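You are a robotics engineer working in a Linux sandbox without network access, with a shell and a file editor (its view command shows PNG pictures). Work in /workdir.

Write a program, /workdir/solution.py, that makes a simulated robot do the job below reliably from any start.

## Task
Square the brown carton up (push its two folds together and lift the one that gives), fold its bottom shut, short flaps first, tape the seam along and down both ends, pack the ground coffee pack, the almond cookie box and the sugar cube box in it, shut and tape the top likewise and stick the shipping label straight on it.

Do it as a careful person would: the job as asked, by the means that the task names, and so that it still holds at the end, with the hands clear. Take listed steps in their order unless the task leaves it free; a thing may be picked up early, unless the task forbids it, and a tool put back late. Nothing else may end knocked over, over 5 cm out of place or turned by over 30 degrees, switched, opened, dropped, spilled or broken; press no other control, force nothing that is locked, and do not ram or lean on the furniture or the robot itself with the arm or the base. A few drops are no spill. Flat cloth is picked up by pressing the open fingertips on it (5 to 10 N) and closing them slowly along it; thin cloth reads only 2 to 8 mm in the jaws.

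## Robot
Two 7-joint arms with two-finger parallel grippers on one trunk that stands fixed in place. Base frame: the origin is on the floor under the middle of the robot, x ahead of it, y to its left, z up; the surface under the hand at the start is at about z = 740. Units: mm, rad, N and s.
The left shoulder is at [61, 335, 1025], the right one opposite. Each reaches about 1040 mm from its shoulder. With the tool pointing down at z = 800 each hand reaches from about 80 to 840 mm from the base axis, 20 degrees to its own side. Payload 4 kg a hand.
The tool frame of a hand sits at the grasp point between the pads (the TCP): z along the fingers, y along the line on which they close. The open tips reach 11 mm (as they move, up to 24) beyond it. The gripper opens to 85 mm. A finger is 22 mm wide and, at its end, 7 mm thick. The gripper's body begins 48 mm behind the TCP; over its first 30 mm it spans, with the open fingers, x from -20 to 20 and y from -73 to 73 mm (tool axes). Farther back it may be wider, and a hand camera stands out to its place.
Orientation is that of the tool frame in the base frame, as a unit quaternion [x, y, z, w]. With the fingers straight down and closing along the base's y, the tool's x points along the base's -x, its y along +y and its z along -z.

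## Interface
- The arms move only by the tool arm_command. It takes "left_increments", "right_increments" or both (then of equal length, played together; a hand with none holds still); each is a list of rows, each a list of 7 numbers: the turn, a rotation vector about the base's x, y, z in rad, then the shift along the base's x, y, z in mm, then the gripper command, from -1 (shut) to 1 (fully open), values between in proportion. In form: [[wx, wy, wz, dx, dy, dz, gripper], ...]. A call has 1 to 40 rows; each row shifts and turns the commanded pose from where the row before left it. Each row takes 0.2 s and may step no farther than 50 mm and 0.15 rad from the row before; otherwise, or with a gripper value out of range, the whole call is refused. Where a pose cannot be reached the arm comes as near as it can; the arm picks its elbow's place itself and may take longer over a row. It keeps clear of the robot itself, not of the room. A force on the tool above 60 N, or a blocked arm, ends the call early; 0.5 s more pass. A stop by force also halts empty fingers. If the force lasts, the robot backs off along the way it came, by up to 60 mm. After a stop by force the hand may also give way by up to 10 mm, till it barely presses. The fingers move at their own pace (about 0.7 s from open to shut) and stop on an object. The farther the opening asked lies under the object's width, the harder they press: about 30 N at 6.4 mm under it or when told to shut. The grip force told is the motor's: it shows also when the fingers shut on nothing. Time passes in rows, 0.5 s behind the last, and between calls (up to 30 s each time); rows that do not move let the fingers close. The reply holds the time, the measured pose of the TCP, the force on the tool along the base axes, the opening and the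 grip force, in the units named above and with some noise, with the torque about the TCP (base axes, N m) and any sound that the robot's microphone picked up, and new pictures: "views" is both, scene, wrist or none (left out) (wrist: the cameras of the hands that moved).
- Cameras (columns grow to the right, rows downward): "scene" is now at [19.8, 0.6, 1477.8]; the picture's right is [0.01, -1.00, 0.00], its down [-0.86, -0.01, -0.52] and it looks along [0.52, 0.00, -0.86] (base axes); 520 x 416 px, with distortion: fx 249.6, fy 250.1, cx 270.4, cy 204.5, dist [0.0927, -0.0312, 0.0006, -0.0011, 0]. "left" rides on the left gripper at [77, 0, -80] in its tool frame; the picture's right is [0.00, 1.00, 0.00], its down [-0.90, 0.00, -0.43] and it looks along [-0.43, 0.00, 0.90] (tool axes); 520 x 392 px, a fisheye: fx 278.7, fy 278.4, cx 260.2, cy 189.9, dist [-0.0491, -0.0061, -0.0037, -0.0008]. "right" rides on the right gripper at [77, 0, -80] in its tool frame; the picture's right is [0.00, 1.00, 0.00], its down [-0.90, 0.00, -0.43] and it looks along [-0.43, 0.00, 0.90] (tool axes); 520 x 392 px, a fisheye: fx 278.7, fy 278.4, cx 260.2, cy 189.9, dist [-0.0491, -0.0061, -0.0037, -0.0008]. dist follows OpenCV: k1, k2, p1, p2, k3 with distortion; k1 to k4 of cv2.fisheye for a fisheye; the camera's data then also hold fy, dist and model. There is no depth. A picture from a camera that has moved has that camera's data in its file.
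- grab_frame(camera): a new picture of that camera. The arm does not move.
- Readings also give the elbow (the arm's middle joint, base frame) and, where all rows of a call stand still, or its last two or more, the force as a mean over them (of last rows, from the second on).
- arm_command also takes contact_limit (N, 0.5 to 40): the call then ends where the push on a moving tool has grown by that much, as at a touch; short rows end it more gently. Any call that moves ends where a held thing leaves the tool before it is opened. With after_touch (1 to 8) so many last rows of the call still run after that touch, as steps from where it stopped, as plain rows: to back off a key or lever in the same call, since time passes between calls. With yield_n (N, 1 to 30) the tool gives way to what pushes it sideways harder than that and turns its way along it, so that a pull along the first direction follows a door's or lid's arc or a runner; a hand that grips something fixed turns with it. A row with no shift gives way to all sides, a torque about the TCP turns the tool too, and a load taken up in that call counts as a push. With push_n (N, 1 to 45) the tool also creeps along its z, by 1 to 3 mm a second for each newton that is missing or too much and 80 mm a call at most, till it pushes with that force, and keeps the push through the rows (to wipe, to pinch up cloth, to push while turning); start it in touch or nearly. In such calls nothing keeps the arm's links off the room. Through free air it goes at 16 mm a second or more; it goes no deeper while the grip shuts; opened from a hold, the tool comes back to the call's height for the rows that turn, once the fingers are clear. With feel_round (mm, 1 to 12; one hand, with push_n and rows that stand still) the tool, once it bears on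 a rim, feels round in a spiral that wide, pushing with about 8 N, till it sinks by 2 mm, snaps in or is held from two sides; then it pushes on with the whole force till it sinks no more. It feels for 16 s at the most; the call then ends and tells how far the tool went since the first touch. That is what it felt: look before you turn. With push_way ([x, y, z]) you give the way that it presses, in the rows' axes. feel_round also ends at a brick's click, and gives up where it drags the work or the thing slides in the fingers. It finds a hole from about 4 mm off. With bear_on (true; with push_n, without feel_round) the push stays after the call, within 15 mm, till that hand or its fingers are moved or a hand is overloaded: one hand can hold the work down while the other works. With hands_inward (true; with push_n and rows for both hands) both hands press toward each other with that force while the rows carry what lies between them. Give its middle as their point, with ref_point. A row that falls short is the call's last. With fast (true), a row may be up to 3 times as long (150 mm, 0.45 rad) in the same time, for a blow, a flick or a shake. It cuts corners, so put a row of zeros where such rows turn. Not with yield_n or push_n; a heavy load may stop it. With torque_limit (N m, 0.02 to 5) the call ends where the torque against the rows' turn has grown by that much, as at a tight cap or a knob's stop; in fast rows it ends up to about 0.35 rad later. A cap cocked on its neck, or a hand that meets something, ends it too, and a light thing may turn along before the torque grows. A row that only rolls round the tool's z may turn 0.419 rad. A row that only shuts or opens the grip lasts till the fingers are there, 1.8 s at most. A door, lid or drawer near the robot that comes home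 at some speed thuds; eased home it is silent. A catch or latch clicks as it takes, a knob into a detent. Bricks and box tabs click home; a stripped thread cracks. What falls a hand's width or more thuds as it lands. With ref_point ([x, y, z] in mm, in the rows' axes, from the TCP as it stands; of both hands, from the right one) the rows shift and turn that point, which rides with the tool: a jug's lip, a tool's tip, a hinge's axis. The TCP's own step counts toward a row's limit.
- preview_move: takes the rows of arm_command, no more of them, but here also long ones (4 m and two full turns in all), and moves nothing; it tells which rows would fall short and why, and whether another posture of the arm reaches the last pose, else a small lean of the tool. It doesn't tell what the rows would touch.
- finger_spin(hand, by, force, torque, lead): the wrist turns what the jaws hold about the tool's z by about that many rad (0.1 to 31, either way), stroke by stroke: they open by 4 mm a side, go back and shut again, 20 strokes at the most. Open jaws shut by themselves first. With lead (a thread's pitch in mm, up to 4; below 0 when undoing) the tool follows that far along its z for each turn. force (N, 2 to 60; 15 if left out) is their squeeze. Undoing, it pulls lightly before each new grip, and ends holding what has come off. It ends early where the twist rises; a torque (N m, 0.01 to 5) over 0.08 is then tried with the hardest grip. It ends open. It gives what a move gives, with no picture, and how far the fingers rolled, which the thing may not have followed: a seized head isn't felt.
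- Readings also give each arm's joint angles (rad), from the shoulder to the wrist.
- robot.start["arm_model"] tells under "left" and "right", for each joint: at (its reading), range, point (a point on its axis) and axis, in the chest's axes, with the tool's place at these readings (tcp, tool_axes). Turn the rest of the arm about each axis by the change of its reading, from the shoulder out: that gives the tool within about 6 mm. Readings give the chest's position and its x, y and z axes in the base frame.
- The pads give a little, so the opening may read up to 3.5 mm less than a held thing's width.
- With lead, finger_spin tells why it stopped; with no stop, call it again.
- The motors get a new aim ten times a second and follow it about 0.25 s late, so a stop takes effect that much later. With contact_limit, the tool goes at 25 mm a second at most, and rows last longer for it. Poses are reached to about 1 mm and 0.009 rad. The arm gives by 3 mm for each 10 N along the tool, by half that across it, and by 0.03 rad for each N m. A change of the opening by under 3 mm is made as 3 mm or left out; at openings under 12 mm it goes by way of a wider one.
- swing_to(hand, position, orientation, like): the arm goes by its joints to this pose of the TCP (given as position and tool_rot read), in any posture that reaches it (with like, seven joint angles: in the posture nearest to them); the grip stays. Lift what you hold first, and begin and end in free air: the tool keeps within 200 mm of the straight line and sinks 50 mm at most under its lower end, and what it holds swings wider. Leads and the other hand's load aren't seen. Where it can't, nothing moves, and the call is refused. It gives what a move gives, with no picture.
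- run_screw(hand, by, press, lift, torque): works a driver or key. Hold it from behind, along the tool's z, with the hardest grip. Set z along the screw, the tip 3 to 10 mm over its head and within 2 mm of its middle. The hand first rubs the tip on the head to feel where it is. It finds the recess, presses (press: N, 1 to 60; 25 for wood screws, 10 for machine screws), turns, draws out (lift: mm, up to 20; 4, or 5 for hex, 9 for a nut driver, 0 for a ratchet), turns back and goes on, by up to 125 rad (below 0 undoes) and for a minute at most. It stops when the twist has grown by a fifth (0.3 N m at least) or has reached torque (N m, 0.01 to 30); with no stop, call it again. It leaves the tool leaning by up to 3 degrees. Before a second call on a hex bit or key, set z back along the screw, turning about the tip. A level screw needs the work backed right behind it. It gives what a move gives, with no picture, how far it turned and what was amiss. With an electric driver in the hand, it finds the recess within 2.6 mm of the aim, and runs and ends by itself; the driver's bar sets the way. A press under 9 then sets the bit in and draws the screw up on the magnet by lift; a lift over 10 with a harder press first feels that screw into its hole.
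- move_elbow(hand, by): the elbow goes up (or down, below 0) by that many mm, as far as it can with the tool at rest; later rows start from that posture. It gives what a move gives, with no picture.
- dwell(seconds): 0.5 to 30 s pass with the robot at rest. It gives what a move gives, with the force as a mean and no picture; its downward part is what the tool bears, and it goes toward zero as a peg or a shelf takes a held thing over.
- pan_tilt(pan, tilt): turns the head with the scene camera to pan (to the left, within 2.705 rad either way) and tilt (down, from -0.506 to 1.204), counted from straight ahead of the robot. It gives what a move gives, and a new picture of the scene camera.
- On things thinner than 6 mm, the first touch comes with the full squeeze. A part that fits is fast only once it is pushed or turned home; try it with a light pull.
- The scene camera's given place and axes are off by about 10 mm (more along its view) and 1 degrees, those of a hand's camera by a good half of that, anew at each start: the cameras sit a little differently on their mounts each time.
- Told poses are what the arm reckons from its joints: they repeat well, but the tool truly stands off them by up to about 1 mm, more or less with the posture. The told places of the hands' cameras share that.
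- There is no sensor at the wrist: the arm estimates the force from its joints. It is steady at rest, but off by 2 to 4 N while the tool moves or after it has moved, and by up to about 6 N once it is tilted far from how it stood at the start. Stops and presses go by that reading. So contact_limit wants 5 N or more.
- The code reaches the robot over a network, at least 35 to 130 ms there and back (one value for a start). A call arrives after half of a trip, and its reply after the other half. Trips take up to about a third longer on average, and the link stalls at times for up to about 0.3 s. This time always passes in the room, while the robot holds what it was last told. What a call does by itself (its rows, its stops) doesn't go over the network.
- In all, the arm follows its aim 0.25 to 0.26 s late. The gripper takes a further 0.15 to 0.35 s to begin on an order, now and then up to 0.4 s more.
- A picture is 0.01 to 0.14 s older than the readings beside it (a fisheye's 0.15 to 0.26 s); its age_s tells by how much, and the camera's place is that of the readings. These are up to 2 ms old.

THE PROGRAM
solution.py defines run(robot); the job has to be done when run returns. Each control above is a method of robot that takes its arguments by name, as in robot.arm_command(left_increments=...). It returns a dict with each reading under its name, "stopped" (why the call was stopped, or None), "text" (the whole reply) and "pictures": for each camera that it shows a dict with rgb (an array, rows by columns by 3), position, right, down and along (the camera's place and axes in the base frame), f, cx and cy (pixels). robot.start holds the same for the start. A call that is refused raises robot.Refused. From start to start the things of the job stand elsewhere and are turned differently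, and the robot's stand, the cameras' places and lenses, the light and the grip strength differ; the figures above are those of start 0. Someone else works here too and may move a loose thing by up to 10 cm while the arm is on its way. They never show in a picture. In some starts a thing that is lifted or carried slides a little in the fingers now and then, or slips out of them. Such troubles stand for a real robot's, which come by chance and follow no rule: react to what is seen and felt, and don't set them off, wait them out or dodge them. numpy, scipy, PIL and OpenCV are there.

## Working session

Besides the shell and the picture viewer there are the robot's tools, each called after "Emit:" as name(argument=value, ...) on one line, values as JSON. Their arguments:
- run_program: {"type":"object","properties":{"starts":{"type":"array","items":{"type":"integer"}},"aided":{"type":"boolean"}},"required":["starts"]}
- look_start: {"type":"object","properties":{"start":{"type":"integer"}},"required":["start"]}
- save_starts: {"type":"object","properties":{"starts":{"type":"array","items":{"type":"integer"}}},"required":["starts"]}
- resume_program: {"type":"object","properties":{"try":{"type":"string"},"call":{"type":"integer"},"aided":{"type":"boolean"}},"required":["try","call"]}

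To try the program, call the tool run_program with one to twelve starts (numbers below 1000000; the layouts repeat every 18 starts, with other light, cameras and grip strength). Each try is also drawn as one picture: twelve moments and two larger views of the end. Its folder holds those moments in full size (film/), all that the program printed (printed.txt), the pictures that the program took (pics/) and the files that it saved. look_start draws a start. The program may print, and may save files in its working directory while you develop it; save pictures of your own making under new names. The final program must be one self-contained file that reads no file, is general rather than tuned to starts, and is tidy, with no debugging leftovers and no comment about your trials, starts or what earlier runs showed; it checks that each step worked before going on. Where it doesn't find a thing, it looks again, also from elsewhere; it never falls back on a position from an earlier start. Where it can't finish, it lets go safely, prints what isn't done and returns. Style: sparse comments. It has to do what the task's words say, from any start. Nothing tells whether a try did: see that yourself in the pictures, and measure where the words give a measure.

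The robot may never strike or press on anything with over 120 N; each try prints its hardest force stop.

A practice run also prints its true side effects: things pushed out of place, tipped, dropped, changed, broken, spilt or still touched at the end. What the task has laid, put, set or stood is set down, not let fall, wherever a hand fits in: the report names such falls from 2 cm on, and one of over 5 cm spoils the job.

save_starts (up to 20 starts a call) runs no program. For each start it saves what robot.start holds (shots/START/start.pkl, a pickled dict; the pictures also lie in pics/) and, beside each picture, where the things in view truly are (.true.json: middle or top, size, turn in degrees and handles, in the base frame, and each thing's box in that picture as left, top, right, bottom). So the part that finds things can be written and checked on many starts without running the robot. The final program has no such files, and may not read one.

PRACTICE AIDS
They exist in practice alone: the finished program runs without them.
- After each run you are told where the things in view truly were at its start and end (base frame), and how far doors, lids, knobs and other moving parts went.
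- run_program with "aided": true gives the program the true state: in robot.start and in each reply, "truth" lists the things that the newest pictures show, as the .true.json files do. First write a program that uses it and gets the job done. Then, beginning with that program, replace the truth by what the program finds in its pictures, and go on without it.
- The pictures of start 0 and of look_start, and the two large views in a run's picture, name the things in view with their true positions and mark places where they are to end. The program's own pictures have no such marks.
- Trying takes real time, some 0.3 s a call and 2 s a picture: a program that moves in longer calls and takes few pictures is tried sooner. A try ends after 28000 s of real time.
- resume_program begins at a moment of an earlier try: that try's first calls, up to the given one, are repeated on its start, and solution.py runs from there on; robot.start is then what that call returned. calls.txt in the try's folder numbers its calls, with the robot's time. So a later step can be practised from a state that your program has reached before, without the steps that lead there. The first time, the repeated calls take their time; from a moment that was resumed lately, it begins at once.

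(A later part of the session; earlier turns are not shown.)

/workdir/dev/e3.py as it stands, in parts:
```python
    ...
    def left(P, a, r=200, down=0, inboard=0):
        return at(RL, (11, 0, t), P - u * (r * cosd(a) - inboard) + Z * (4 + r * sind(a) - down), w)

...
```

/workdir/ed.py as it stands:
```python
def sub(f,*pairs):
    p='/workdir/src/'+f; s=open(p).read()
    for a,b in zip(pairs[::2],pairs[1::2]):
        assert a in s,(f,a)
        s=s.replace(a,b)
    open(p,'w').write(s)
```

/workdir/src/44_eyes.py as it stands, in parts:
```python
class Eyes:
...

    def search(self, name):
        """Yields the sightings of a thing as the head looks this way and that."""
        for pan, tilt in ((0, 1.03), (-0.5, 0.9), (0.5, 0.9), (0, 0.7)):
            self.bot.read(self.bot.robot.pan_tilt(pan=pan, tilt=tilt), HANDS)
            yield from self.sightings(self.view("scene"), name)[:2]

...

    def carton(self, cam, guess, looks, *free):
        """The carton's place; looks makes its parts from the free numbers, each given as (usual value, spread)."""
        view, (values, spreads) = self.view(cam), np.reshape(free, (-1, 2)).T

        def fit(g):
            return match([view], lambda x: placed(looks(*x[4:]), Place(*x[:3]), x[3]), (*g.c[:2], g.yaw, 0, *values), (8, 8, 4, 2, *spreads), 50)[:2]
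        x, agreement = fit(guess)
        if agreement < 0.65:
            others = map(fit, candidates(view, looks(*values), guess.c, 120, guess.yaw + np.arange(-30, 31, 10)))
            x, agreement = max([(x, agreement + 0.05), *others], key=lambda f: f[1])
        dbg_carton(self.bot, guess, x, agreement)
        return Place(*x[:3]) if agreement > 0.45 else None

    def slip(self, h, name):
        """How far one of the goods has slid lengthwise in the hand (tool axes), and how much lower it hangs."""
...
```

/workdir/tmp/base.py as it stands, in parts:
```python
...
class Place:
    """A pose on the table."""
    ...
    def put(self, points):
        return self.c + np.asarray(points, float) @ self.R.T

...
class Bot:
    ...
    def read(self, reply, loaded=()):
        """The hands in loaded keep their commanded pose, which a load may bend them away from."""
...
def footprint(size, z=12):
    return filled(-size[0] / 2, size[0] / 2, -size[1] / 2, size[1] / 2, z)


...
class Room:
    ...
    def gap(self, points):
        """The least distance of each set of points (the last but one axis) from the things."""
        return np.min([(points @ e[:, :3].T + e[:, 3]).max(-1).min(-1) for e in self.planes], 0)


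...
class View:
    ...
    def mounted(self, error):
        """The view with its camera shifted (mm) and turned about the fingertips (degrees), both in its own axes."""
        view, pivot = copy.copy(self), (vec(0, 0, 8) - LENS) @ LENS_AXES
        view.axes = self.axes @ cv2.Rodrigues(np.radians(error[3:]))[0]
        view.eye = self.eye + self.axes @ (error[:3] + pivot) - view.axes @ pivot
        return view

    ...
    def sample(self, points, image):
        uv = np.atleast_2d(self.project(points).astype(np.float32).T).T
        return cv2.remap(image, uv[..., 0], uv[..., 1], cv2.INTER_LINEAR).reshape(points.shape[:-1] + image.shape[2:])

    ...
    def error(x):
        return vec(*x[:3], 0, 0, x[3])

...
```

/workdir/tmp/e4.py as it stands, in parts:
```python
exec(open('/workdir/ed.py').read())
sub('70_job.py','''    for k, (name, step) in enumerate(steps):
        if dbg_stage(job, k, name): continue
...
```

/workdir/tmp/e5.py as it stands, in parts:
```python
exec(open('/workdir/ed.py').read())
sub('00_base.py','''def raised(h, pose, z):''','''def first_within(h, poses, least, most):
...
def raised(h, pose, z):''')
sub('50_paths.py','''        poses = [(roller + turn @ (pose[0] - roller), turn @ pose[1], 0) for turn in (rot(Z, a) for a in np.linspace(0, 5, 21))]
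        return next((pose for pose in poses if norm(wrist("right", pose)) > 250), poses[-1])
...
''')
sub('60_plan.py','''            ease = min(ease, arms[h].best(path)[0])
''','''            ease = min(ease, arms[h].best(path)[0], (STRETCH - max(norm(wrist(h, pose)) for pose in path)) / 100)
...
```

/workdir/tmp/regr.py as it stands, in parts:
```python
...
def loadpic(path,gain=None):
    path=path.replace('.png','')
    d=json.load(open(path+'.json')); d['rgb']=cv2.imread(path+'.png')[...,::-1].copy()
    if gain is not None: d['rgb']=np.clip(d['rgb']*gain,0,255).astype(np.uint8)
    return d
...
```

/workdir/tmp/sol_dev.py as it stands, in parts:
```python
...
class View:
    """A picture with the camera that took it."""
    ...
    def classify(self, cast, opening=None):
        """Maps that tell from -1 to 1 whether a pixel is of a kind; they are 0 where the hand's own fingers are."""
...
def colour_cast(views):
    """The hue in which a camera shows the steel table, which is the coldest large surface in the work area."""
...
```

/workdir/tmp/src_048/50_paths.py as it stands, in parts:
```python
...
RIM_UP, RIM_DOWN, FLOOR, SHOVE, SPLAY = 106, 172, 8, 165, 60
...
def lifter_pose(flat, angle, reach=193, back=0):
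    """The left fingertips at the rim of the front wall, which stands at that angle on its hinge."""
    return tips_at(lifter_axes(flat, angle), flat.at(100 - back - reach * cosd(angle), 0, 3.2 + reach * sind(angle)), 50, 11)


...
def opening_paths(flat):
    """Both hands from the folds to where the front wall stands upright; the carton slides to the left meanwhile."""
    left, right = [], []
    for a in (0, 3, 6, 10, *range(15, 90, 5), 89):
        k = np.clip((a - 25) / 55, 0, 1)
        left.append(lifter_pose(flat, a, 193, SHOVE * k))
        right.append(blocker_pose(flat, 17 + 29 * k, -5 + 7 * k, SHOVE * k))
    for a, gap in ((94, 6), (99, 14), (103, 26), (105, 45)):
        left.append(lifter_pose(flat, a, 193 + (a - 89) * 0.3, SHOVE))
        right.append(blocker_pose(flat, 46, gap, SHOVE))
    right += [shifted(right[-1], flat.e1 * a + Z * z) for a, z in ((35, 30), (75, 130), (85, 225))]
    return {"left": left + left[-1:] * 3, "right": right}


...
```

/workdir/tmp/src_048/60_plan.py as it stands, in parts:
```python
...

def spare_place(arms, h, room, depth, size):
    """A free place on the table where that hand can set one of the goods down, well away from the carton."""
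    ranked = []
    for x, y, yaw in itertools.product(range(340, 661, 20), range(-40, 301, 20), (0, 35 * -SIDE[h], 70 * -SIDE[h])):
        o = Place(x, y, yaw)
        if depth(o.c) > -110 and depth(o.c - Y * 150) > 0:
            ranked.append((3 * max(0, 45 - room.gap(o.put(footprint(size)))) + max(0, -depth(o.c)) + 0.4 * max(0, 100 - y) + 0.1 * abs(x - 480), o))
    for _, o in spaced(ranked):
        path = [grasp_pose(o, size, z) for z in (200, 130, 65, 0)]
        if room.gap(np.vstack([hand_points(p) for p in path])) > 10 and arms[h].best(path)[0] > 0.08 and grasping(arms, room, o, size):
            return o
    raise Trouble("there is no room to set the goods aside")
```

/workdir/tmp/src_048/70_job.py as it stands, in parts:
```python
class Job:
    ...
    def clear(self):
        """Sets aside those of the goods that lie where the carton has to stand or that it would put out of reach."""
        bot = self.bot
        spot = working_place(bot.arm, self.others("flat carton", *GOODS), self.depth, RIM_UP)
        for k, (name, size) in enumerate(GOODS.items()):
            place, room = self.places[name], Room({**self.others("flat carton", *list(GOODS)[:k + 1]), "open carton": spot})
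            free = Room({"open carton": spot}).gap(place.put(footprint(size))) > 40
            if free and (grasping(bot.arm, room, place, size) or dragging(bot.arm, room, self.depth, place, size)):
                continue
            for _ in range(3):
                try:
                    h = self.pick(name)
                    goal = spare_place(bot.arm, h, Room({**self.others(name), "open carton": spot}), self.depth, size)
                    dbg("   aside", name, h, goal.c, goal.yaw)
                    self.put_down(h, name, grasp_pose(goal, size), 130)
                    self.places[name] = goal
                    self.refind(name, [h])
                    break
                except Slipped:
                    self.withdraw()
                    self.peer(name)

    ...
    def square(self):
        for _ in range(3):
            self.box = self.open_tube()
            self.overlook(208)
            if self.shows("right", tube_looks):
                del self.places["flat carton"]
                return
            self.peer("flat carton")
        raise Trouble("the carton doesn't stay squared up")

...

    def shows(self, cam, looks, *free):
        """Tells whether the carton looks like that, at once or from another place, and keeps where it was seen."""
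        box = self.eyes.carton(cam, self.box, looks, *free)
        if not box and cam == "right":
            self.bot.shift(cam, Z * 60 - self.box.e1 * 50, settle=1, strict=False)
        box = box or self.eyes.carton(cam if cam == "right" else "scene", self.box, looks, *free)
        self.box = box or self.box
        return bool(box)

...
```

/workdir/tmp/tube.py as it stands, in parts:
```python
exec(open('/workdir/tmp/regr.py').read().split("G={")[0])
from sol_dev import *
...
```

```bash
cd /workdir; python3 - <<'E'
exec(open('/workdir/ed.py').read())
sub('60_plan.py','''def spare_place(arms, h, room, depth, size):
    """A free place on the table where that hand can set one of the goods down, well away from the carton."""
    ranked = []
''','''def spare_place(arms, h, room, depth, cloth, size):
    """A free place on the bare table where that hand can set one of the goods down, well away from the carton."""
    ranked, around = [], footprint(np.add(size, 40))
''','''            ranked.append((3 * max(0, 45 - room.gap(o.put(footprint(size)))) + max(0, -depth(o.c)) + 0.4 * max(0, 100 - y) + 0.1 * abs(x - 480), o))''',
'''            cost = 3 * max(0, 45 - room.gap(o.put(footprint(size)))) + 600 * cloth(o.put(around)) + max(0, -depth(o.c))
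            ranked.append((cost + 0.4 * max(0, 100 - y) + 0.1 * abs(x - 480), o))''')
sub('70_job.py','''"open carton": spot}), self.depth, size)''','''"open carton": spot}), self.depth, self.eyes.cloth, size)''',
'''            if self.shows("right", tube_looks):''','''            if self.shows("right", tube_looks, least=0.75):''',
'''    def shows(self, cam, looks, *free):''','''    def shows(self, cam, looks, *free, least=0.45):''',
'''        box = self.eyes.carton(cam, self.box, looks, *free)
        if not box and''','''        box = self.eyes.carton(cam, self.box, looks, *free, least=least)
        if not box and''',
'''else "scene", self.box, looks, *free)''','''else "scene", self.box, looks, *free, least=least)''')
sub('44_eyes.py','''    def search(self, name):''','''    def cloth(self, points):
        """The share of the points on the table at which the head's camera saw the red of the napkin."""
        return float((self.overview.mounted(self.error["scene"]).sample(points, self.overview.maps["red"]) > 0).mean())

    def search(self, name):''',
'''    def carton(self, cam, guess, looks, *free):''','''    def carton(self, cam, guess, looks, *free, least=0.45):''',
'''        if agreement < 0.65:''','''        if agreement < max(least, 0.65):''',
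'''        return Place(*x[:3]) if agreement > 0.45 else None

    def slip''','''        return Place(*x[:3]) if agreement > least else None

    def slip''')
sub('50_paths.py','''        left.append(lifter_pose(flat, a, 193, SHOVE * k))''','''        left.append(lifter_pose(flat, a, np.interp(a, (70, 89), (193, 195.5)), SHOVE * k))''',
'''193 + (a - 89) * 0.3, SHOVE))''','''195.5 + (a - 89) * 0.3, SHOVE))''')
E
grep -n "def carton\|def search\|def packed" src/45_truth.py; sed -n 30,58p src/45_truth.py; sed -n 580,632p src/70_job.py
```

```text
43:    def carton(self, cam, guess, *a):
49:    def packed(self, *a):
        self.bot = bot

    def survey(self):
        T = {**KNOWN["K"][str(START[0] % 18)], **{t["name"]: t for t in self.bot.robot.start["truth"]}}
        self.first = {n: true_place(n, T) for n in BULK if n != "open carton"}
        return dict(self.first)

    def align(self, places):
        return self.first["leaflet"]

    def find(self, name, guess, cams):
        return guess

    def carton(self, cam, guess, *a):
        return guess

    def slip(self, h, name):
        return 0 * Z, 0

    def packed(self, *a):
        return True

    taped = packed

    def label(self, guess, z):
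        return guess

    def gun(self):
        return Gun(GUN_GRIP - X * 0.4 * MOCK[0], MOCK[0])
    def stick_label(self, lay, goal, top):
        """Pins the label's far end to the carton with the right hand while the left one slips out from under it; gives its place if it stays."""
        bot = self.bot
        finger = tips_at(tool(-Z + goal.e2 * 0.6, -goal.e2), goal.at(25, -5, top), 0, 11)
        bot.travel({"right": [shifted(finger, Z * 80 - goal.e2 * 50), finger]}, 960)
        bot.go("left", shifted(lay, Z * 30), lay, step=8, settle=1)
        dbg_peek(bot, "label down", "right")
        bot.go("right", shifted(finger, Z * 25), shifted(finger, Z * 12), step=25)
        bot.go("right", shifted(finger, -Z * 10), step=4, touch=8)
        bot.shift("right", -Z * 4.5, settle=3)
        bot.go("left", (lay[0] + Z * 1.5, lay[1], 16), settle=3)
        bot.shift("left", -goal.e1 * 40, step=6, strict=False)
        dbg_peek(bot, "label free", "right")
        bot.play({"left": [dipped(shifted(bot.pose("left"), goal.e1 * 15), 60, 20)], "right": [shifted(finger, Z * 40)]}, strict=False)
        bot.go("left", tips_at(tool(-Z - goal.e2 * 0.5, goal.e1), goal.at(20, 180, top + 110), 0), strict=False)
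        bot.go("right", overlook_pose(goal, top - 20), settle=1)
        return self.eyes.label(goal, top + 2)

    def label(self):
        """Sticks the label on a long flap and presses it all over."""
        bot, top = self.bot, RIM_UP + 4
        spot = labelling_place(bot.arm, self.places, self.box)
        if spot is not self.box:
            self.turn(spot)
        goal, lay, stuck = self.box.moved(0, 38), None, None
        for _ in range(4):
            if not lay:
                self.take_label(goal, top)
            lay = self.aim_label(goal, top)
            stuck = lay and self.stick_label(lay, goal, top)
            if stuck:
                break
        else:
            raise Trouble("the label doesn't stay on the carton")
        for along in (36, 0, -36):
            dab = tips_at(tool(-Z, goal.e1), stuck.at(along, 0, top), 26)
            bot.go("right", shifted(dab, Z * 25), shifted(dab, Z * 8), step=25)
            bot.go("right", shifted(dab, -Z * 12), step=4, touch=8)
            bot.go("right", shifted(bot.pose("right"), -Z * 3), shifted(dab, Z * 25), step=15)
        bot.travel({"right": [overlook_pose(goal, top - 20)]}, 900, settle=1)
        stuck = self.eyes.label(stuck, top)
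        dbg_peek(bot, "label end")
        self.park(*HANDS)
        if not stuck or abs(stuck.yaw - goal.yaw) > 8:
            raise Trouble("the label doesn't lie straight on the carton")

    def withdraw(self):
        """Opens the hands that held something and lifts them."""
        hands, self.loaded = self.loaded, ()
        self.bot.play({h: [(*self.bot.aim[h], 85)] for h in hands}, settle=3)
        self.bot.play({h: [raised(h, shifted(self.bot.pose(h), Y * SIDE[h] * 40 * (len(hands) - 1)), SAFE)] for h in hands}, strict=False)

    def let_go(self):
```

```bash
cd /workdir; python3 - <<'E'
exec(open('/workdir/ed.py').read())
sub('45_truth.py','''    def carton(self, cam, guess, *a):''','''    def cloth(self, points):
        return 0

    def carton(self, cam, guess, *a, **k):''')
E
./mockall.sh 2>&1 | tail -5; python3 mk.py nopeek out=tmp/sol_dev.py; cat > tmp/cloth.py <<'E'
exec(open('/workdir/tmp/regr.py').read().split("G={")[0])
from sol_dev import *
v=View(loadpic('/workdir/runs/048_start255/pics/005_scene')); v.classify(colour_cast([v]))
for y in range(260,-41,-40):
    print(y,' '.join('%.2f'%(v.sample(Place(x,y,-70).put(footprint(np.add((85,55,30),40))),v.maps['red'])>0).mean() for x in range(340,661,40)))
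E
python3 tmp/cloth.py; python3 mk.py nopeek
```

```text
     open_tube:1520 hands 13; open_tube:1521 hands 16
start 15 t=566 see_R1 see_L!2 takeL2 
     open_tube:1520 hands 13; open_tube:1521 hands 16
start 17 t=586 survR3 carrR0 carrL0 tapeR2 carrR1 carrL0 see_L!2 tapeR1 takeL2 labeL!3 
     open_tube:1520 hands 13; open_tube:1521 hands 16
2121 lines
2121 linesTraceback (most recent call last):
  File "/workdir/tmp/cloth.py", line 3, in <module>
    v=View(loadpic('/workdir/runs/048_start255/pics/005_scene')); v.classify(colour_cast([v]))
           ~~~~~~~^^^^^^^^^^^^^^^^^^^^^^^^^^^^^^^^^^^^^^^^^^^^^
  File "<string>", line 7, in loadpic
FileNotFoundError: [Errno 2] No such file or directory: '/workdir/runs/048_start255/pics/005_scene.json'
```

```bash
cd /workdir; ls runs/048_start255/pics | grep scene; sed -i "s#'/workdir/runs/048_start255/pics/005_scene'#sorted(glob.glob('/workdir/runs/048_start255/pics/*scene.png'))[1]#" tmp/cloth.py; python3 tmp/cloth.py
```

```text
000_scene.json
000_scene.png
009_scene.json
009_scene.png
260 0.00 0.00 0.09 0.34 0.66 0.94 0.97 0.94 0.83
220 0.00 0.00 0.00 0.23 0.57 0.80 0.77 0.71 0.60
180 0.00 0.00 0.00 0.17 0.37 0.54 0.57 0.46 0.34
140 0.00 0.00 0.00 0.00 0.17 0.23 0.31 0.20 0.11
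100 0.00 0.00 0.00 0.00 0.06 0.09 0.09 0.00 0.00
60 0.00 0.00 0.00 0.00 0.00 0.00 0.00 0.00 0.00
20 0.00 0.00 0.00 0.00 0.00 0.00 0.00 0.00 0.00
-20 0.09 0.00 0.00 0.00 0.00 0.00 0.00 0.00 0.00
```

```bash
cd /workdir; grep -E "FAILED|left the tool" runs/04[2-8]*/log.txt | grep -E "FAILED|pick|put_down|fetch_gun|roll|tape_far|lower_gun|tail|bear|label|carry:16[56]" | sed -E 's/\|l.*STOP/STOP/; s/; the commanded.*//; s/runs.//; s/.log.txt//' | cut -c1-170 | grep -v "carry:" | head -40
```

```text
042_start55:FAILED a pose is out of reach | run:2004 square:1570 open_folds:1562 both:506 play:498
042_start59:FAILED a pose is out of reach | run:2004 square:1570 open_folds:1562 both:506 play:498
042_start9:#104 tape_far_end:1778 t=228 STOP row 5 (right hand): the held thing left the tool
042_start9:FAILED the held thing slipped out | run:2004 <lambda>:1992 tape:1806 tape_far_end:1778 travel:568 play:492
043_start200:FAILED the tape doesn't stick to the carton's end | run:2017 <lambda>:2007 tape:1829 tape_near_end:1808 tail:1792
043_start201:#338 tail:1787 t=666 STOP row 5 (left hand): the held thing left the tool
043_start201:FAILED the held thing slipped out | run:2017 <lambda>:2007 tape:1829 tape_near_end:1808 tail:1787 lay:1768 roll:1761 go:509 play:498
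043_start202:FAILED the label doesn't lie straight on the carton | run:2017 label:1983
043_start203:FAILED the flat carton can't be taken by its folds | run:2017 square:1576 open_folds:1562 take_folds:1555
043_start205:FAILED the tape doesn't stick to the carton's end | run:2017 <lambda>:2007 tape:1829 tape_near_end:1808 tail:1792
043_start206:FAILED the tape doesn't stick to the carton's end | run:2017 <lambda>:2007 tape:1829 tape_near_end:1808 tail:1792
044_start221:FAILED a pose is out of reach | run:2041 <lambda>:2031 tape:1833 tape_near_end:1812 tail:1791 lay:1771 roll:1764 go:508 play:503
044_start223:#113 fetch_gun:1737 t=234 STOP row 4 (right hand): the held thing left the tool
044_start223:FAILED no tape comes off the roll | run:2041 <lambda>:2029 tape:1832
045_start0:FAILED a pose is out of reach | run:2109 travel:578 travel:573 play:503
045_start3:FAILED a pose is out of reach | run:2109 travel:578 travel:573 play:503
045_start5:FAILED a pose is out of reach | run:2109 travel:578 travel:573 play:503
045_start6:FAILED a pose is out of reach | run:2109 travel:578 travel:573 play:503
045_start9:FAILED the tape gun isn't to be found | run:2078 fetch_gun:1733 refind:1479 peer:1473
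046_start232:#190 pick:1926 t=397 STOP row 8 (left hand): the held thing left the tool
046_start232:#204 pick:1926 t=417 STOP row 8 (left hand): the held thing left the tool
046_start232:FAILED the ground coffee pack is out of reach | run:2084 pack:1965 stow:1950 pick:1916 drag:1890
046_start233:FAILED the tape gun doesn't meet the carton | tape:1874 lay_strip:1863 tape_near_end:1839 tail:1816 bear:1810
046_start242:#50 put_down:1940 t=99 STOP row 1 (left hand): the held thing left the tool
046_start243:#229 pick:1926 t=442 STOP row 5 (left hand): the held thing left the tool
047_start240:#108 fetch_gun:1759 t=229 STOP row 5 (right hand): the held thing left the tool
048_start256:FAILED a pose is out of reach | run:2097 <lambda>:2085 shut:1726 go:512 play:507
048_start266:#196 pick:1939 t=435 STOP row 7 (left hand): the held thing left the tool
```

Emit:
run_program(starts=[270,271,272,273,274,276,278,280,281,282,286,287], aided=true)

```text
start 270: the program ran to its end; ended at 654 s after 310 calls; force stops 0; side effects: none; picture: runs/053_start270/film.png
truly, at the start (base frame, mm): brown carton middle [360.0, -152.0, 742.0], turned -106.0 degrees; ground coffee pack middle [356.0, 32.0, 760.0], turned 5.0 degrees; brown carton inside top [317.0, -140.0, 813.0], turned -106.0 degrees; almond cookie box middle [275.0, 252.0, 759.0], turned -153.0 degrees; sugar cube box middle [463.0, 172.0, 755.0], turned 114.0 degrees; shipping label middle [531.0, 31.0, 815.0], turned -93.0 degrees; brown carton front top flap middle [442.0, -177.0, 742.0], turned to 0.0 degrees (shut 90.0, open 0.0); brown carton left top flap middle [447.0, -147.0, 748.0], turned to 0.0 degrees (shut 90.0, open 0.0); brown carton back top flap middle [403.0, -311.0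, 751.0], turned to 0.0 degrees (shut 90.0, open 0.0); label feeder middle [561.0, 29.0, 777.0], turned -93.0 degrees; red napkin middle [552.0, 371.0, 748.0], its own corners [[522.0, 498.0, 741.0], [591.0, 316.0, 754.0], [569.0, 418.0, 755.0], [680.0, 365.0, 749.0]], 36% lying open; brown carton left wall middle [368.0, -123.0, 748.0], turned to 2.0 degrees (shut 90.0, open 0.0); brown carton back wall middle [320.0, -287.0, 751.0], turned to 178.0 degrees (shut 90.0, open 0.0); red tape gun middle [456.0, -470.0, 769.0], turned 5.0 degrees; carton leaflet middle [785.0, -183.0, 873.0], turned -91.0 degrees; brown carton left bottom flap middle [289.0, -100.0, 748.0], turned to 0.0 degrees (shut 90.0, open 0.0)
truly, at the end (base frame, mm): brown carton middle [437.0, -154.0, 792.0], turned 13.0 degrees; shipping label middle [451.0, -186.0, 845.0], turned -78.0 degrees; red tape gun middle [458.0, -472.0, 769.0], turned 5.0 degrees; brown carton back top flap middle [467.0, -257.0, 843.0], turned to 90.0 degrees (shut 90.0, open 0.0); red napkin middle [552.0, 371.0, 748.0], its own corners [[522.0, 498.0, 741.0], [591.0, 316.0, 754.0], [569.0, 418.0, 755.0], [680.0, 365.0, 749.0]], 36% lying open; brown carton back wall middle [475.0, -292.0, 792.0], turned to 92.6 degrees (shut 90.0, open 0.0); brown carton left top flap middle [391.0, -236.0, 839.0], turned to 89.9 degrees (shut 90.0, open 0.0); brown carton right top flap middle [521.0, -210.0, 839.0], turned to 89.9 degrees (shut 90.0, open 0.0); brown carton front top flap middle [445.0, -188.0, 843.0], turned to 90.3 degrees (shut 90.0, open 0.0); brown carton left wall middle [356.0, -245.0, 792.0], turned to 87.4 degrees (shut 90.0, open 0.0); brown carton right wall middle [555.0, -201.0, 792.0], turned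 to 87.4 degrees (shut 90.0, open 0.0)
truly, parts that move: brown carton front top flap turns from 90 (shut) to 0 (open) degrees: 0 at the start, -77.4 to 90.3 on the way, 90.3 at the end; brown carton left top flap turns from 90 (shut) to 0 (open) degrees: 0 at the start, -0.1 to 107.5 on the way, 89.9 at the end; brown carton back top flap turns from 90 (shut) to 0 (open) degrees: 0 at the start, -77.9 to 90.3 on the way, 90 at the end; brown carton left wall turns from 90 (shut) to 0 (open) degrees: 2 at the start, 2 to 128.9 on the way, 87.4 at the end; brown carton back wall turns from 90 (shut) to 0 (open) degrees: 178 at the start, 51.1 to 178 on the way, 92.6 at the end; brown carton left bottom flap turns from 90 (shut) to 0 (open) degrees: 0 at the start, 0 to 112.1 on the way, 89.7 at the end; brown carton back bottom flap turns from 90 (shut) to 0 (open) degrees: 0 at the start, -44.4 to 90.3 on the way, 90 at the end; brown carton front bottom flap turns from 90 (shut) to 0 (open) degrees: 0 at the start, -35.3 to 90.3 on the way, 90 at the end

start 271: the program ran to its end; ended at 659 s after 309 calls; force stops 0; side effects: none; picture: runs/053_start271/film.png
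truly, at the start (base frame, mm): brown carton middle [518.0, -214.0, 742.0], turned -31.0 degrees; ground coffee pack middle [307.0, -26.0, 760.0], turned -1.0 degrees; brown carton inside top [495.0, -252.0, 813.0], turned -31.0 degrees; almond cookie box middle [290.0, 109.0, 759.0], turned -11.0 degrees; sugar cube box middle [431.0, 22.0, 755.0], turned -124.0 degrees; shipping label middle [582.0, 26.0, 815.0], turned -85.0 degrees; red tape gun middle [425.0, -581.0, 769.0], turned 6.0 degrees; brown carton back bottom flap middle [593.0, -361.0, 751.0], turned to 0.0 degrees (shut 90.0, open 0.0); brown carton front bottom flap middle [473.0, -288.0, 742.0], turned to 0.0 degrees (shut 90.0, open 0.0); brown carton back wall middle [638.0, -287.0, 751.0], turned to 178.0 degrees (shut 90.0, open 0.0); brown carton left bottom flap middle [450.0, -269.0, 748.0], turned to 0.0 degrees (shut 90.0, open 0.0); label feeder middle [612.0, 29.0, 777.0], turned -85.0 degrees; brown carton left wall middle [492.0, -199.0, 748.0], turned to 2.0 degrees (shut 90.0, open 0.0); brown carton left top flap middle [535.0, -128.0, 748.0], turned to 0.0 degrees (shut 90.0, open 0.0); brown carton back top flap middle [683.0, -214.0, 751.0], turned to 0.0 degrees (shut 90.0, open 0.0); brown carton front top flap middle [563.0, -141.0, 742.0], turned to 0.0 degrees (shut 90.0, open 0.0)
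truly, at the end (base frame, mm): brown carton middle [485.0, -191.0, 792.0], turned 16.0 degrees; shipping label middle [500.0, -224.0, 845.0], turned -73.0 degrees; red tape gun middle [426.0, -582.0, 769.0], turned 6.0 degrees; brown carton back top flap middle [521.0, -293.0, 843.0], turned to 89.9 degrees (shut 90.0, open 0.0); brown carton left top flap middle [444.0, -276.0, 839.0], turned to 89.8 degrees (shut 90.0, open 0.0); brown carton back wall middle [531.0, -327.0, 792.0], turned to 92.6 degrees (shut 90.0, open 0.0); brown carton left wall middle [410.0, -288.0, 792.0], turned to 87.4 degrees (shut 90.0, open 0.0); brown carton front top flap middle [495.0, -225.0, 843.0], turned to 90.1 degrees (shut 90.0, open 0.0); brown carton right top flap middle [572.0, -242.0, 839.0], turned to 89.8 degrees (shut 90.0, open 0.0); red napkin middle [602.0, 271.0, 748.0], its own corners [[572.0, 398.0, 741.0], [641.0, 216.0, 754.0], [619.0, 318.0, 755.0], [730.0, 265.0, 749.0]], 36% lying open; brown carton right wall middle [606.0, -230.0, 792.0], turned to 87.4 degrees (shut 90.0, open 0.0)
truly, parts that move: brown carton back bottom flap turns from 90 (shut) to 0 (open) degrees: 0 at the start, -42.5 to 90.3 on the way, 90 at the end; brown carton front bottom flap turns from 90 (shut) to 0 (open) degrees: 0 at the start, -40.7 to 90.9 on the way, 90 at the end; brown carton back wall turns from 90 (shut) to 0 (open) degrees: 178 at the start, 48.9 to 178 on the way, 92.6 at the end; brown carton left bottom flap turns from 90 (shut) to 0 (open) degrees: 0 at the start, 0 to 119.5 on the way, 89.7 at the end; brown carton left wall turns from 90 (shut) to 0 (open) degrees: 2 at the start, 2 to 131.1 on the way, 87.4 at the end; brown carton left top flap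 turns from 90 (shut) to 0 (open) degrees: 0 at the start, 0 to 108.5 on the way, 89.8 at the end; brown carton back top flap turns from 90 (shut) to 0 (open) degrees: 0 at the start, -72.9 to 90.3 on the way, 89.9 at the end; brown carton front top flap turns from 90 (shut) to 0 (open) degrees: 0 at the start, -74.3 to 90.3 on the way, 90.1 at the end

start 272: the program ran to its end; ended at 730 s after 353 calls; force stops 0; side effects: none; picture: runs/053_start272/film.png
truly, at the start (base frame, mm): brown carton middle [356.0, -51.0, 742.0], turned -92.0 degrees; ground coffee pack middle [312.0, 165.0, 760.0], turned 90.0 degrees; brown carton inside top [311.0, -50.0, 813.0], turned -92.0 degrees; almond cookie box middle [316.0, 297.0, 759.0], turned -21.0 degrees; sugar cube box middle [431.0, 173.0, 755.0], turned -70.0 degrees; shipping label middle [552.0, 194.0, 815.0], turned -81.0 degrees; label feeder middle [582.0, 199.0, 777.0], turned -81.0 degrees; red napkin middle [552.0, 421.0, 748.0], its own corners [[522.0, 548.0, 741.0], [591.0, 366.0, 754.0], [569.0, 468.0, 755.0], [680.0, 415.0, 749.0]], 36% lying open; brown carton back top flap middle [437.0, -194.0, 751.0], turned to 0.0 degrees (shut 90.0, open 0.0); brown carton back wall middle [351.0, -191.0, 751.0], turned to 178.0 degrees (shut 90.0, open 0.0); brown carton front top flap middle [442.0, -54.0, 742.0], turned to 0.0 degrees (shut 90.0, open 0.0); brown carton left top flap middle [439.0, -24.0, 748.0], turned to 0.0 degrees (shut 90.0, open 0.0); brown carton left wall middle [357.0, -21.0, 748.0], turned to 2.0 degrees (shut 90.0, open 0.0); carton leaflet middle [702.0, -136.0, 873.0], turned -93.0 degrees; brown carton back bottom flap middle [265.0, -188.0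, 751.0], turned to 0.0 degrees (shut 90.0, open 0.0); red tape gun middle [378.0, -360.0, 769.0], turned 0.0 degrees
truly, at the end (base frame, mm): brown carton middle [460.0, -117.0, 792.0], turned 5.0 degrees; shipping label middle [469.0, -150.0, 845.0], turned -86.0 degrees; red tape gun middle [381.0, -360.0, 769.0], turned 1.0 degrees; red napkin middle [552.0, 421.0, 748.0], its own corners [[522.0, 548.0, 741.0], [591.0, 366.0, 754.0], [569.0, 468.0, 755.0], [680.0, 415.0, 749.0]], 36% lying open; brown carton back top flap middle [475.0, -224.0, 843.0], turned to 90.0 degrees (shut 90.0, open 0.0); brown carton back wall middle [478.0, -260.0, 792.0], turned to 92.7 degrees (shut 90.0, open 0.0); label feeder middle [582.0, 199.0, 777.0], turned -81.0 degrees; brown carton left top flap middle [403.0, -192.0, 839.0], turned to 89.9 degrees (shut 90.0, open 0.0); brown carton right top flap middle [535.0, -185.0, 839.0], turned to 89.9 degrees (shut 90.0, open 0.0); brown carton front top flap middle [463.0, -153.0, 843.0], turned to 90.2 degrees (shut 90.0, open 0.0); brown carton left wall middle [368.0, -197.0, 792.0], turned to 87.3 degrees (shut 90.0, open 0.0); brown carton right wall middle [571.0, -180.0, 792.0], turned to 87.3 degrees (shut 90.0, open 0.0)
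truly, parts that move: brown carton back top flap turns from 90 (shut) to 0 (open) degrees: 0 at the start, -77.8 to 90.3 on the way, 90 at the end; brown carton back wall turns from 90 (shut) to 0 (open) degrees: 178 at the start, 50.8 to 178 on the way, 92.7 at the end; brown carton front top flap turns from 90 (shut) to 0 (open) degrees: 0 at the start, -77.2 to 90.3 on the way, 90.2 at the end; brown carton left top flap turns from 90 (shut) to 0 (open) degrees: 0 at the start, 0 to 107.7 on the way, 89.9 at the end; brown carton left wall turns from 90 (shut) to 0 (open) degrees: 2 at the start, 2 to 129.2 on the way, 87.3 at the end; brown carton back bottom flap turns from 90 (shut) to 0 (open) degrees: 0 at the start, -42.6 to 90.3 on the way, 90 at the end; brown carton left bottom flap turns from 90 (shut) to 0 (open) degrees: 0 at the start, 0 to 112.4 on the way, 89.7 at the end; brown carton front bottom flap turns from 90 (shut) to 0 (open) degrees: 0 at the start, -39.3 to 90.4 on the way, 90 at the end

start 273: the program ran to its end; ended at 730 s after 339 calls; force stops 0; side effects: none; picture: runs/053_start273/film.png
truly, at the start (base frame, mm): brown carton middle [433.0, -181.0, 742.0], turned -92.0 degrees; ground coffee pack middle [281.0, -91.0, 760.0], turned -88.0 degrees; brown carton inside top [389.0, -179.0, 813.0], turned -92.0 degrees; almond cookie box middle [325.0, 45.0, 759.0], turned 88.0 degrees; sugar cube box middle [475.0, -22.0, 755.0], turned 176.0 degrees; shipping label middle [567.0, 22.0, 815.0], turned -91.0 degrees; brown carton back top flap middle [516.0, -323.0, 751.0], turned to 0.0 degrees (shut 90.0, open 0.0); brown carton back wall middle [429.0, -321.0, 751.0], turned to 178.0 degrees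 (shut 90.0, open 0.0); red tape gun middle [419.0, -553.0, 769.0], turned 1.0 degrees; label feeder middle [597.0, 22.0, 777.0], turned -91.0 degrees; brown carton back bottom flap middle [343.0, -318.0, 751.0], turned to 0.0 degrees (shut 90.0, open 0.0); brown carton front top flap middle [520.0, -183.0, 742.0], turned to 0.0 degrees (shut 90.0, open 0.0); brown carton left wall middle [434.0, -151.0, 748.0], turned to 2.0 degrees (shut 90.0, open 0.0); brown carton left top flap middle [516.0, -153.0, 748.0], turned to 0.0 degrees (shut 90.0, open 0.0); red napkin middle [602.0, 271.0, 748.0], its own corners [[572.0, 398.0, 741.0], [641.0, 216.0, 754.0], [619.0, 318.0, 755.0], [730.0, 265.0, 749.0]], 36% lying open; carton leaflet middle [794.0, -332.0, 873.0], turned -77.0 degrees
truly, at the end (base frame, mm): brown carton middle [447.0, -131.0, 792.0], turned 21.0 degrees; shipping label middle [464.0, -162.0, 845.0], turned -69.0 degrees; red tape gun middle [418.0, -555.0, 769.0], turned 1.0 degrees; brown carton back top flap middle [490.0, -230.0, 843.0], turned to 89.9 degrees (shut 90.0, open 0.0); brown carton left top flap middle [413.0, -220.0, 839.0], turned to 89.9 degrees (shut 90.0, open 0.0); brown carton back wall middle [503.0, -263.0, 792.0], turned to 91.8 degrees (shut 90.0, open 0.0); red napkin middle [602.0, 271.0, 748.0], its own corners [[572.0, 398.0, 741.0], [641.0, 216.0, 754.0], [619.0, 318.0, 755.0], [730.0, 265.0, 749.0]], 36% lying open; brown carton left wall middle [380.0, -234.0, 792.0], turned to 88.2 degrees (shut 90.0, open 0.0); brown carton front top flap middle [460.0, -164.0, 843.0], turned to 90.2 degrees (shut 90.0, open 0.0); brown carton right top flap middle [537.0, -174.0, 839.0], turned to 89.9 degrees (shut 90.0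, open 0.0); carton leaflet middle [794.0, -332.0, 873.0], turned -77.0 degrees; brown carton right wall middle [570.0, -161.0, 792.0], turned to 88.2 degrees (shut 90.0, open 0.0)
truly, parts that move: brown carton back top flap turns from 90 (shut) to 0 (open) degrees: 0 at the start, -79.5 to 90.2 on the way, 89.9 at the end; brown carton back wall turns from 90 (shut) to 0 (open) degrees: 178 at the start, 51.3 to 178 on the way, 91.8 at the end; brown carton back bottom flap turns from 90 (shut) to 0 (open) degrees: 0 at the start, -44 to 90.3 on the way, 90 at the end; brown carton front top flap turns from 90 (shut) to 0 (open) degrees: 0 at the start, -74.2 to 90.3 on the way, 90.2 at the end; brown carton left wall turns from 90 (shut) to 0 (open) degrees: 2 at the start, 2 to 128.7 on the way, 88.2 at the end; brown carton left top flap turns from 90 (shut) to 0 (open) degrees: 0 at the start, 0 to 106.6 on the way, 89.9 at the end; brown carton left bottom flap turns from 90 (shut) to 0 (open) degrees: 0 at the start, 0 to 112.1 on the way, 89.7 at the end; brown carton front bottom flap turns from 90 (shut) to 0 (open) degrees: 0 at the start, -38.4 to 90.3 on the way, 90 at the end

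start 274: the program ran to its end; ended at 654 s after 319 calls; force stops 0; side effects: none; picture: runs/053_start274/film.png
truly, at the start (base frame, mm): brown carton middle [401.0, -117.0, 742.0], turned -80.0 degrees; ground coffee pack middle [268.0, 71.0, 760.0], turned 168.0 degrees; brown carton inside top [357.0, -125.0, 813.0], turned -80.0 degrees; almond cookie box middle [273.0, 234.0, 759.0], turned 123.0 degrees; sugar cube box middle [446.0, 121.0, 755.0], turned -172.0 degrees; shipping label middle [545.0, 132.0, 815.0], turned -78.0 degrees; brown carton back top flap middle [511.0, -239.0, 751.0], turned to 0.0 degrees (shut 90.0, open 0.0); brown carton back wall middle [426.0, -255.0, 751.0], turned to 178.0 degrees (shut 90.0, open 0.0); brown carton front top flap middle [486.0, -102.0, 742.0], turned to 0.0 degrees (shut 90.0, open 0.0); brown carton left top flap middle [477.0, -73.0, 748.0], turned to 0.0 degrees (shut 90.0, open 0.0); brown carton left wall middle [396.0, -87.0, 748.0], turned to 2.0 degrees (shut 90.0, open 0.0); brown carton back bottom flap middle [341.0, -270.0, 751.0], turned to 0.0 degrees (shut 90.0, open 0.0); brown carton front bottom flap middle [316.0, -132.0, 742.0], turned to 0.0 degrees (shut 90.0, open 0.0); brown carton left bottom flap middle [315.0, -102.0, 748.0], turned to 0.0 degrees (shut 90.0, open 0.0); carton leaflet middle [790.0, -173.0, 873.0], turned -94.0 degrees; label feeder middle [575.0, 138.0, 777.0], turned -78.0 degrees
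truly, at the end (base frame, mm): brown carton middle [455.0, -143.0, 792.0], turned 22.0 degrees; shipping label middle [474.0, -173.0, 845.0], turned -68.0 degrees; red tape gun middle [461.0, -445.0, 769.0], turned 2.0 degrees; red napkin middle [553.0, 371.0, 748.0], its own corners [[522.0, 498.0, 741.0], [591.0, 316.0, 754.0], [569.0, 418.0, 755.0], [680.0, 365.0, 749.0]], 36% lying open; brown carton back top flap middle [501.0, -241.0, 843.0], turned to 89.9 degrees (shut 90.0, open 0.0); brown carton left top flap middle [423.0, -232.0, 839.0], turned to 89.7 degrees (shut 90.0, open 0.0); brown carton back wall middle [514.0, -274.0, 792.0], turned to 92.6 degrees (shut 90.0, open 0.0); brown carton left wall middle [390.0, -247.0, 792.0], turned to 87.4 degrees (shut 90.0, open 0.0); brown carton front top flap middle [468.0, -176.0, 843.0], turned to 90.0 degrees (shut 90.0, open 0.0); brown carton right top flap middle [547.0, -185.0, 839.0], turned to 89.7 degrees (shut 90.0, open 0.0); label feeder middle [575.0, 138.0, 777.0], turned -78.0 degrees; brown carton right wall middle [579.0, -170.0, 792.0], turned to 87.4 degrees (shut 90.0, open 0.0)
truly, parts that move: brown carton back top flap turns from 90 (shut) to 0 (open) degrees: 0 at the start, -75 to 90.3 on the way, 89.9 at the end; brown carton back wall turns from 90 (shut) to 0 (open) degrees: 178 at the start, 50.9 to 178 on the way, 92.6 at the end; brown carton front top flap turns from 90 (shut) to 0 (open) degrees: 0 at the start, -78.8 to 90.3 on the way, 90 at the end; brown carton left top flap turns from 90 (shut) to 0 (open) degrees: 0 at the start, 0 to 107.2 on the way, 89.7 at the end; brown carton left wall turns from 90 (shut) to 0 (open) degrees: 2 at the start, 2 to 129.1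 on the way, 87.4 at the end; brown carton back bottom flap turns from 90 (shut) to 0 (open) degrees: 0 at the start, -31.6 to 90.3 on the way, 90 at the end; brown carton front bottom flap turns from 90 (shut) to 0 (open) degrees: 0 at the start, -46.3 to 90.3 on the way, 90 at the end; brown carton left bottom flap turns from 90 (shut) to 0 (open) degrees: 0 at the start, 0 to 111.8 on the way, 89.7 at the end

start 276: the program ran to its end; ended at 681 s after 329 calls; force stops 0; side effects: none; picture: runs/053_start276/film.png
truly, at the start (base frame, mm): brown carton middle [496.0, -160.0, 742.0], turned -92.0 degrees; ground coffee pack middle [489.0, 13.0, 760.0], turned 170.0 degrees; brown carton inside top [451.0, -159.0, 813.0], turned -92.0 degrees; almond cookie box middle [454.0, 139.0, 759.0], turned -95.0 degrees; sugar cube box middle [775.0, -126.0, 755.0], turned 72.0 degrees; shipping label middle [662.0, 91.0, 815.0], turned -123.0 degrees; brown carton back wall middle [491.0, -300.0, 751.0], turned to 178.0 degrees (shut 90.0, open 0.0); brown carton back top flap middle [577.0, -303.0, 751.0], turned to 0.0 degrees (shut 90.0, open 0.0); brown carton back bottom flap middle [405.0, -297.0, 751.0], turned to 0.0 degrees (shut 90.0, open 0.0); red tape gun middle [586.0, -496.0, 769.0], turned 10.0 degrees; brown carton front top flap middle [582.0, -163.0, 742.0], turned to 0.0 degrees (shut 90.0, open 0.0); brown carton left wall middle [497.0, -130.0, 748.0], turned to 2.0 degrees (shut 90.0, open 0.0); brown carton left top flap middle [579.0, -133.0, 748.0], turned to 0.0 degrees (shut 90.0, open 0.0); brown carton front bottom flap middle [410.0, -157.0, 742.0], turned to 0.0 degrees (shut 90.0, open 0.0); brown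 carton left bottom flap middle [414.0, -127.0, 748.0], turned to 0.0 degrees (shut 90.0, open 0.0); label feeder middle [687.0, 74.0, 777.0], turned -123.0 degrees
truly, at the end (base frame, mm): brown carton middle [494.0, -120.0, 792.0], turned 15.0 degrees; shipping label middle [506.0, -153.0, 845.0], turned -75.0 degrees; red tape gun middle [589.0, -498.0, 769.0], turned 10.0 degrees; brown carton back top flap middle [527.0, -223.0, 843.0], turned to 90.1 degrees (shut 90.0, open 0.0); brown carton left top flap middle [451.0, -205.0, 839.0], turned to 89.9 degrees (shut 90.0, open 0.0); brown carton back wall middle [536.0, -257.0, 792.0], turned to 91.8 degrees (shut 90.0, open 0.0); brown carton left wall middle [417.0, -216.0, 792.0], turned to 88.2 degrees (shut 90.0, open 0.0); brown carton front top flap middle [503.0, -154.0, 843.0], turned to 90.2 degrees (shut 90.0, open 0.0); brown carton right top flap middle [579.0, -172.0, 839.0], turned to 89.9 degrees (shut 90.0, open 0.0); red napkin middle [752.0, 321.0, 748.0], its own corners [[722.0, 448.0, 741.0], [791.0, 266.0, 755.0], [769.0, 368.0, 755.0], [880.0, 315.0, 749.0]], 36% lying open
truly, parts that move: brown carton back wall turns from 90 (shut) to 0 (open) degrees: 178 at the start, 51.2 to 178 on the way, 91.8 at the end; brown carton back top flap turns from 90 (shut) to 0 (open) degrees: 0 at the start, -79.4 to 90.3 on the way, 90.1 at the end; brown carton back bottom flap turns from 90 (shut) to 0 (open) degrees: 0 at the start, -40.8 to 90.3 on the way, 90 at the end; brown carton front top flap turns from 90 (shut) to 0 (open) degrees: 0 at the start, -73.5 to 90.3 on the way, 90.2 at the end; brown carton left wall turns from 90 (shut) to 0 (open) degrees: 2 at the start, 2 to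 128.8 on the way, 88.2 at the end; brown carton left top flap turns from 90 (shut) to 0 (open) degrees: 0 at the start, 0 to 107.4 on the way, 89.9 at the end; brown carton front bottom flap turns from 90 (shut) to 0 (open) degrees: 0 at the start, -40.6 to 90.5 on the way, 90 at the end; brown carton left bottom flap turns from 90 (shut) to 0 (open) degrees: 0 at the start, 0 to 108.8 on the way, 89.7 at the end

start 278: the program ran to its end; ended at 684 s after 328 calls; force stops 0; side effects: none; picture: runs/053_start278/film.png
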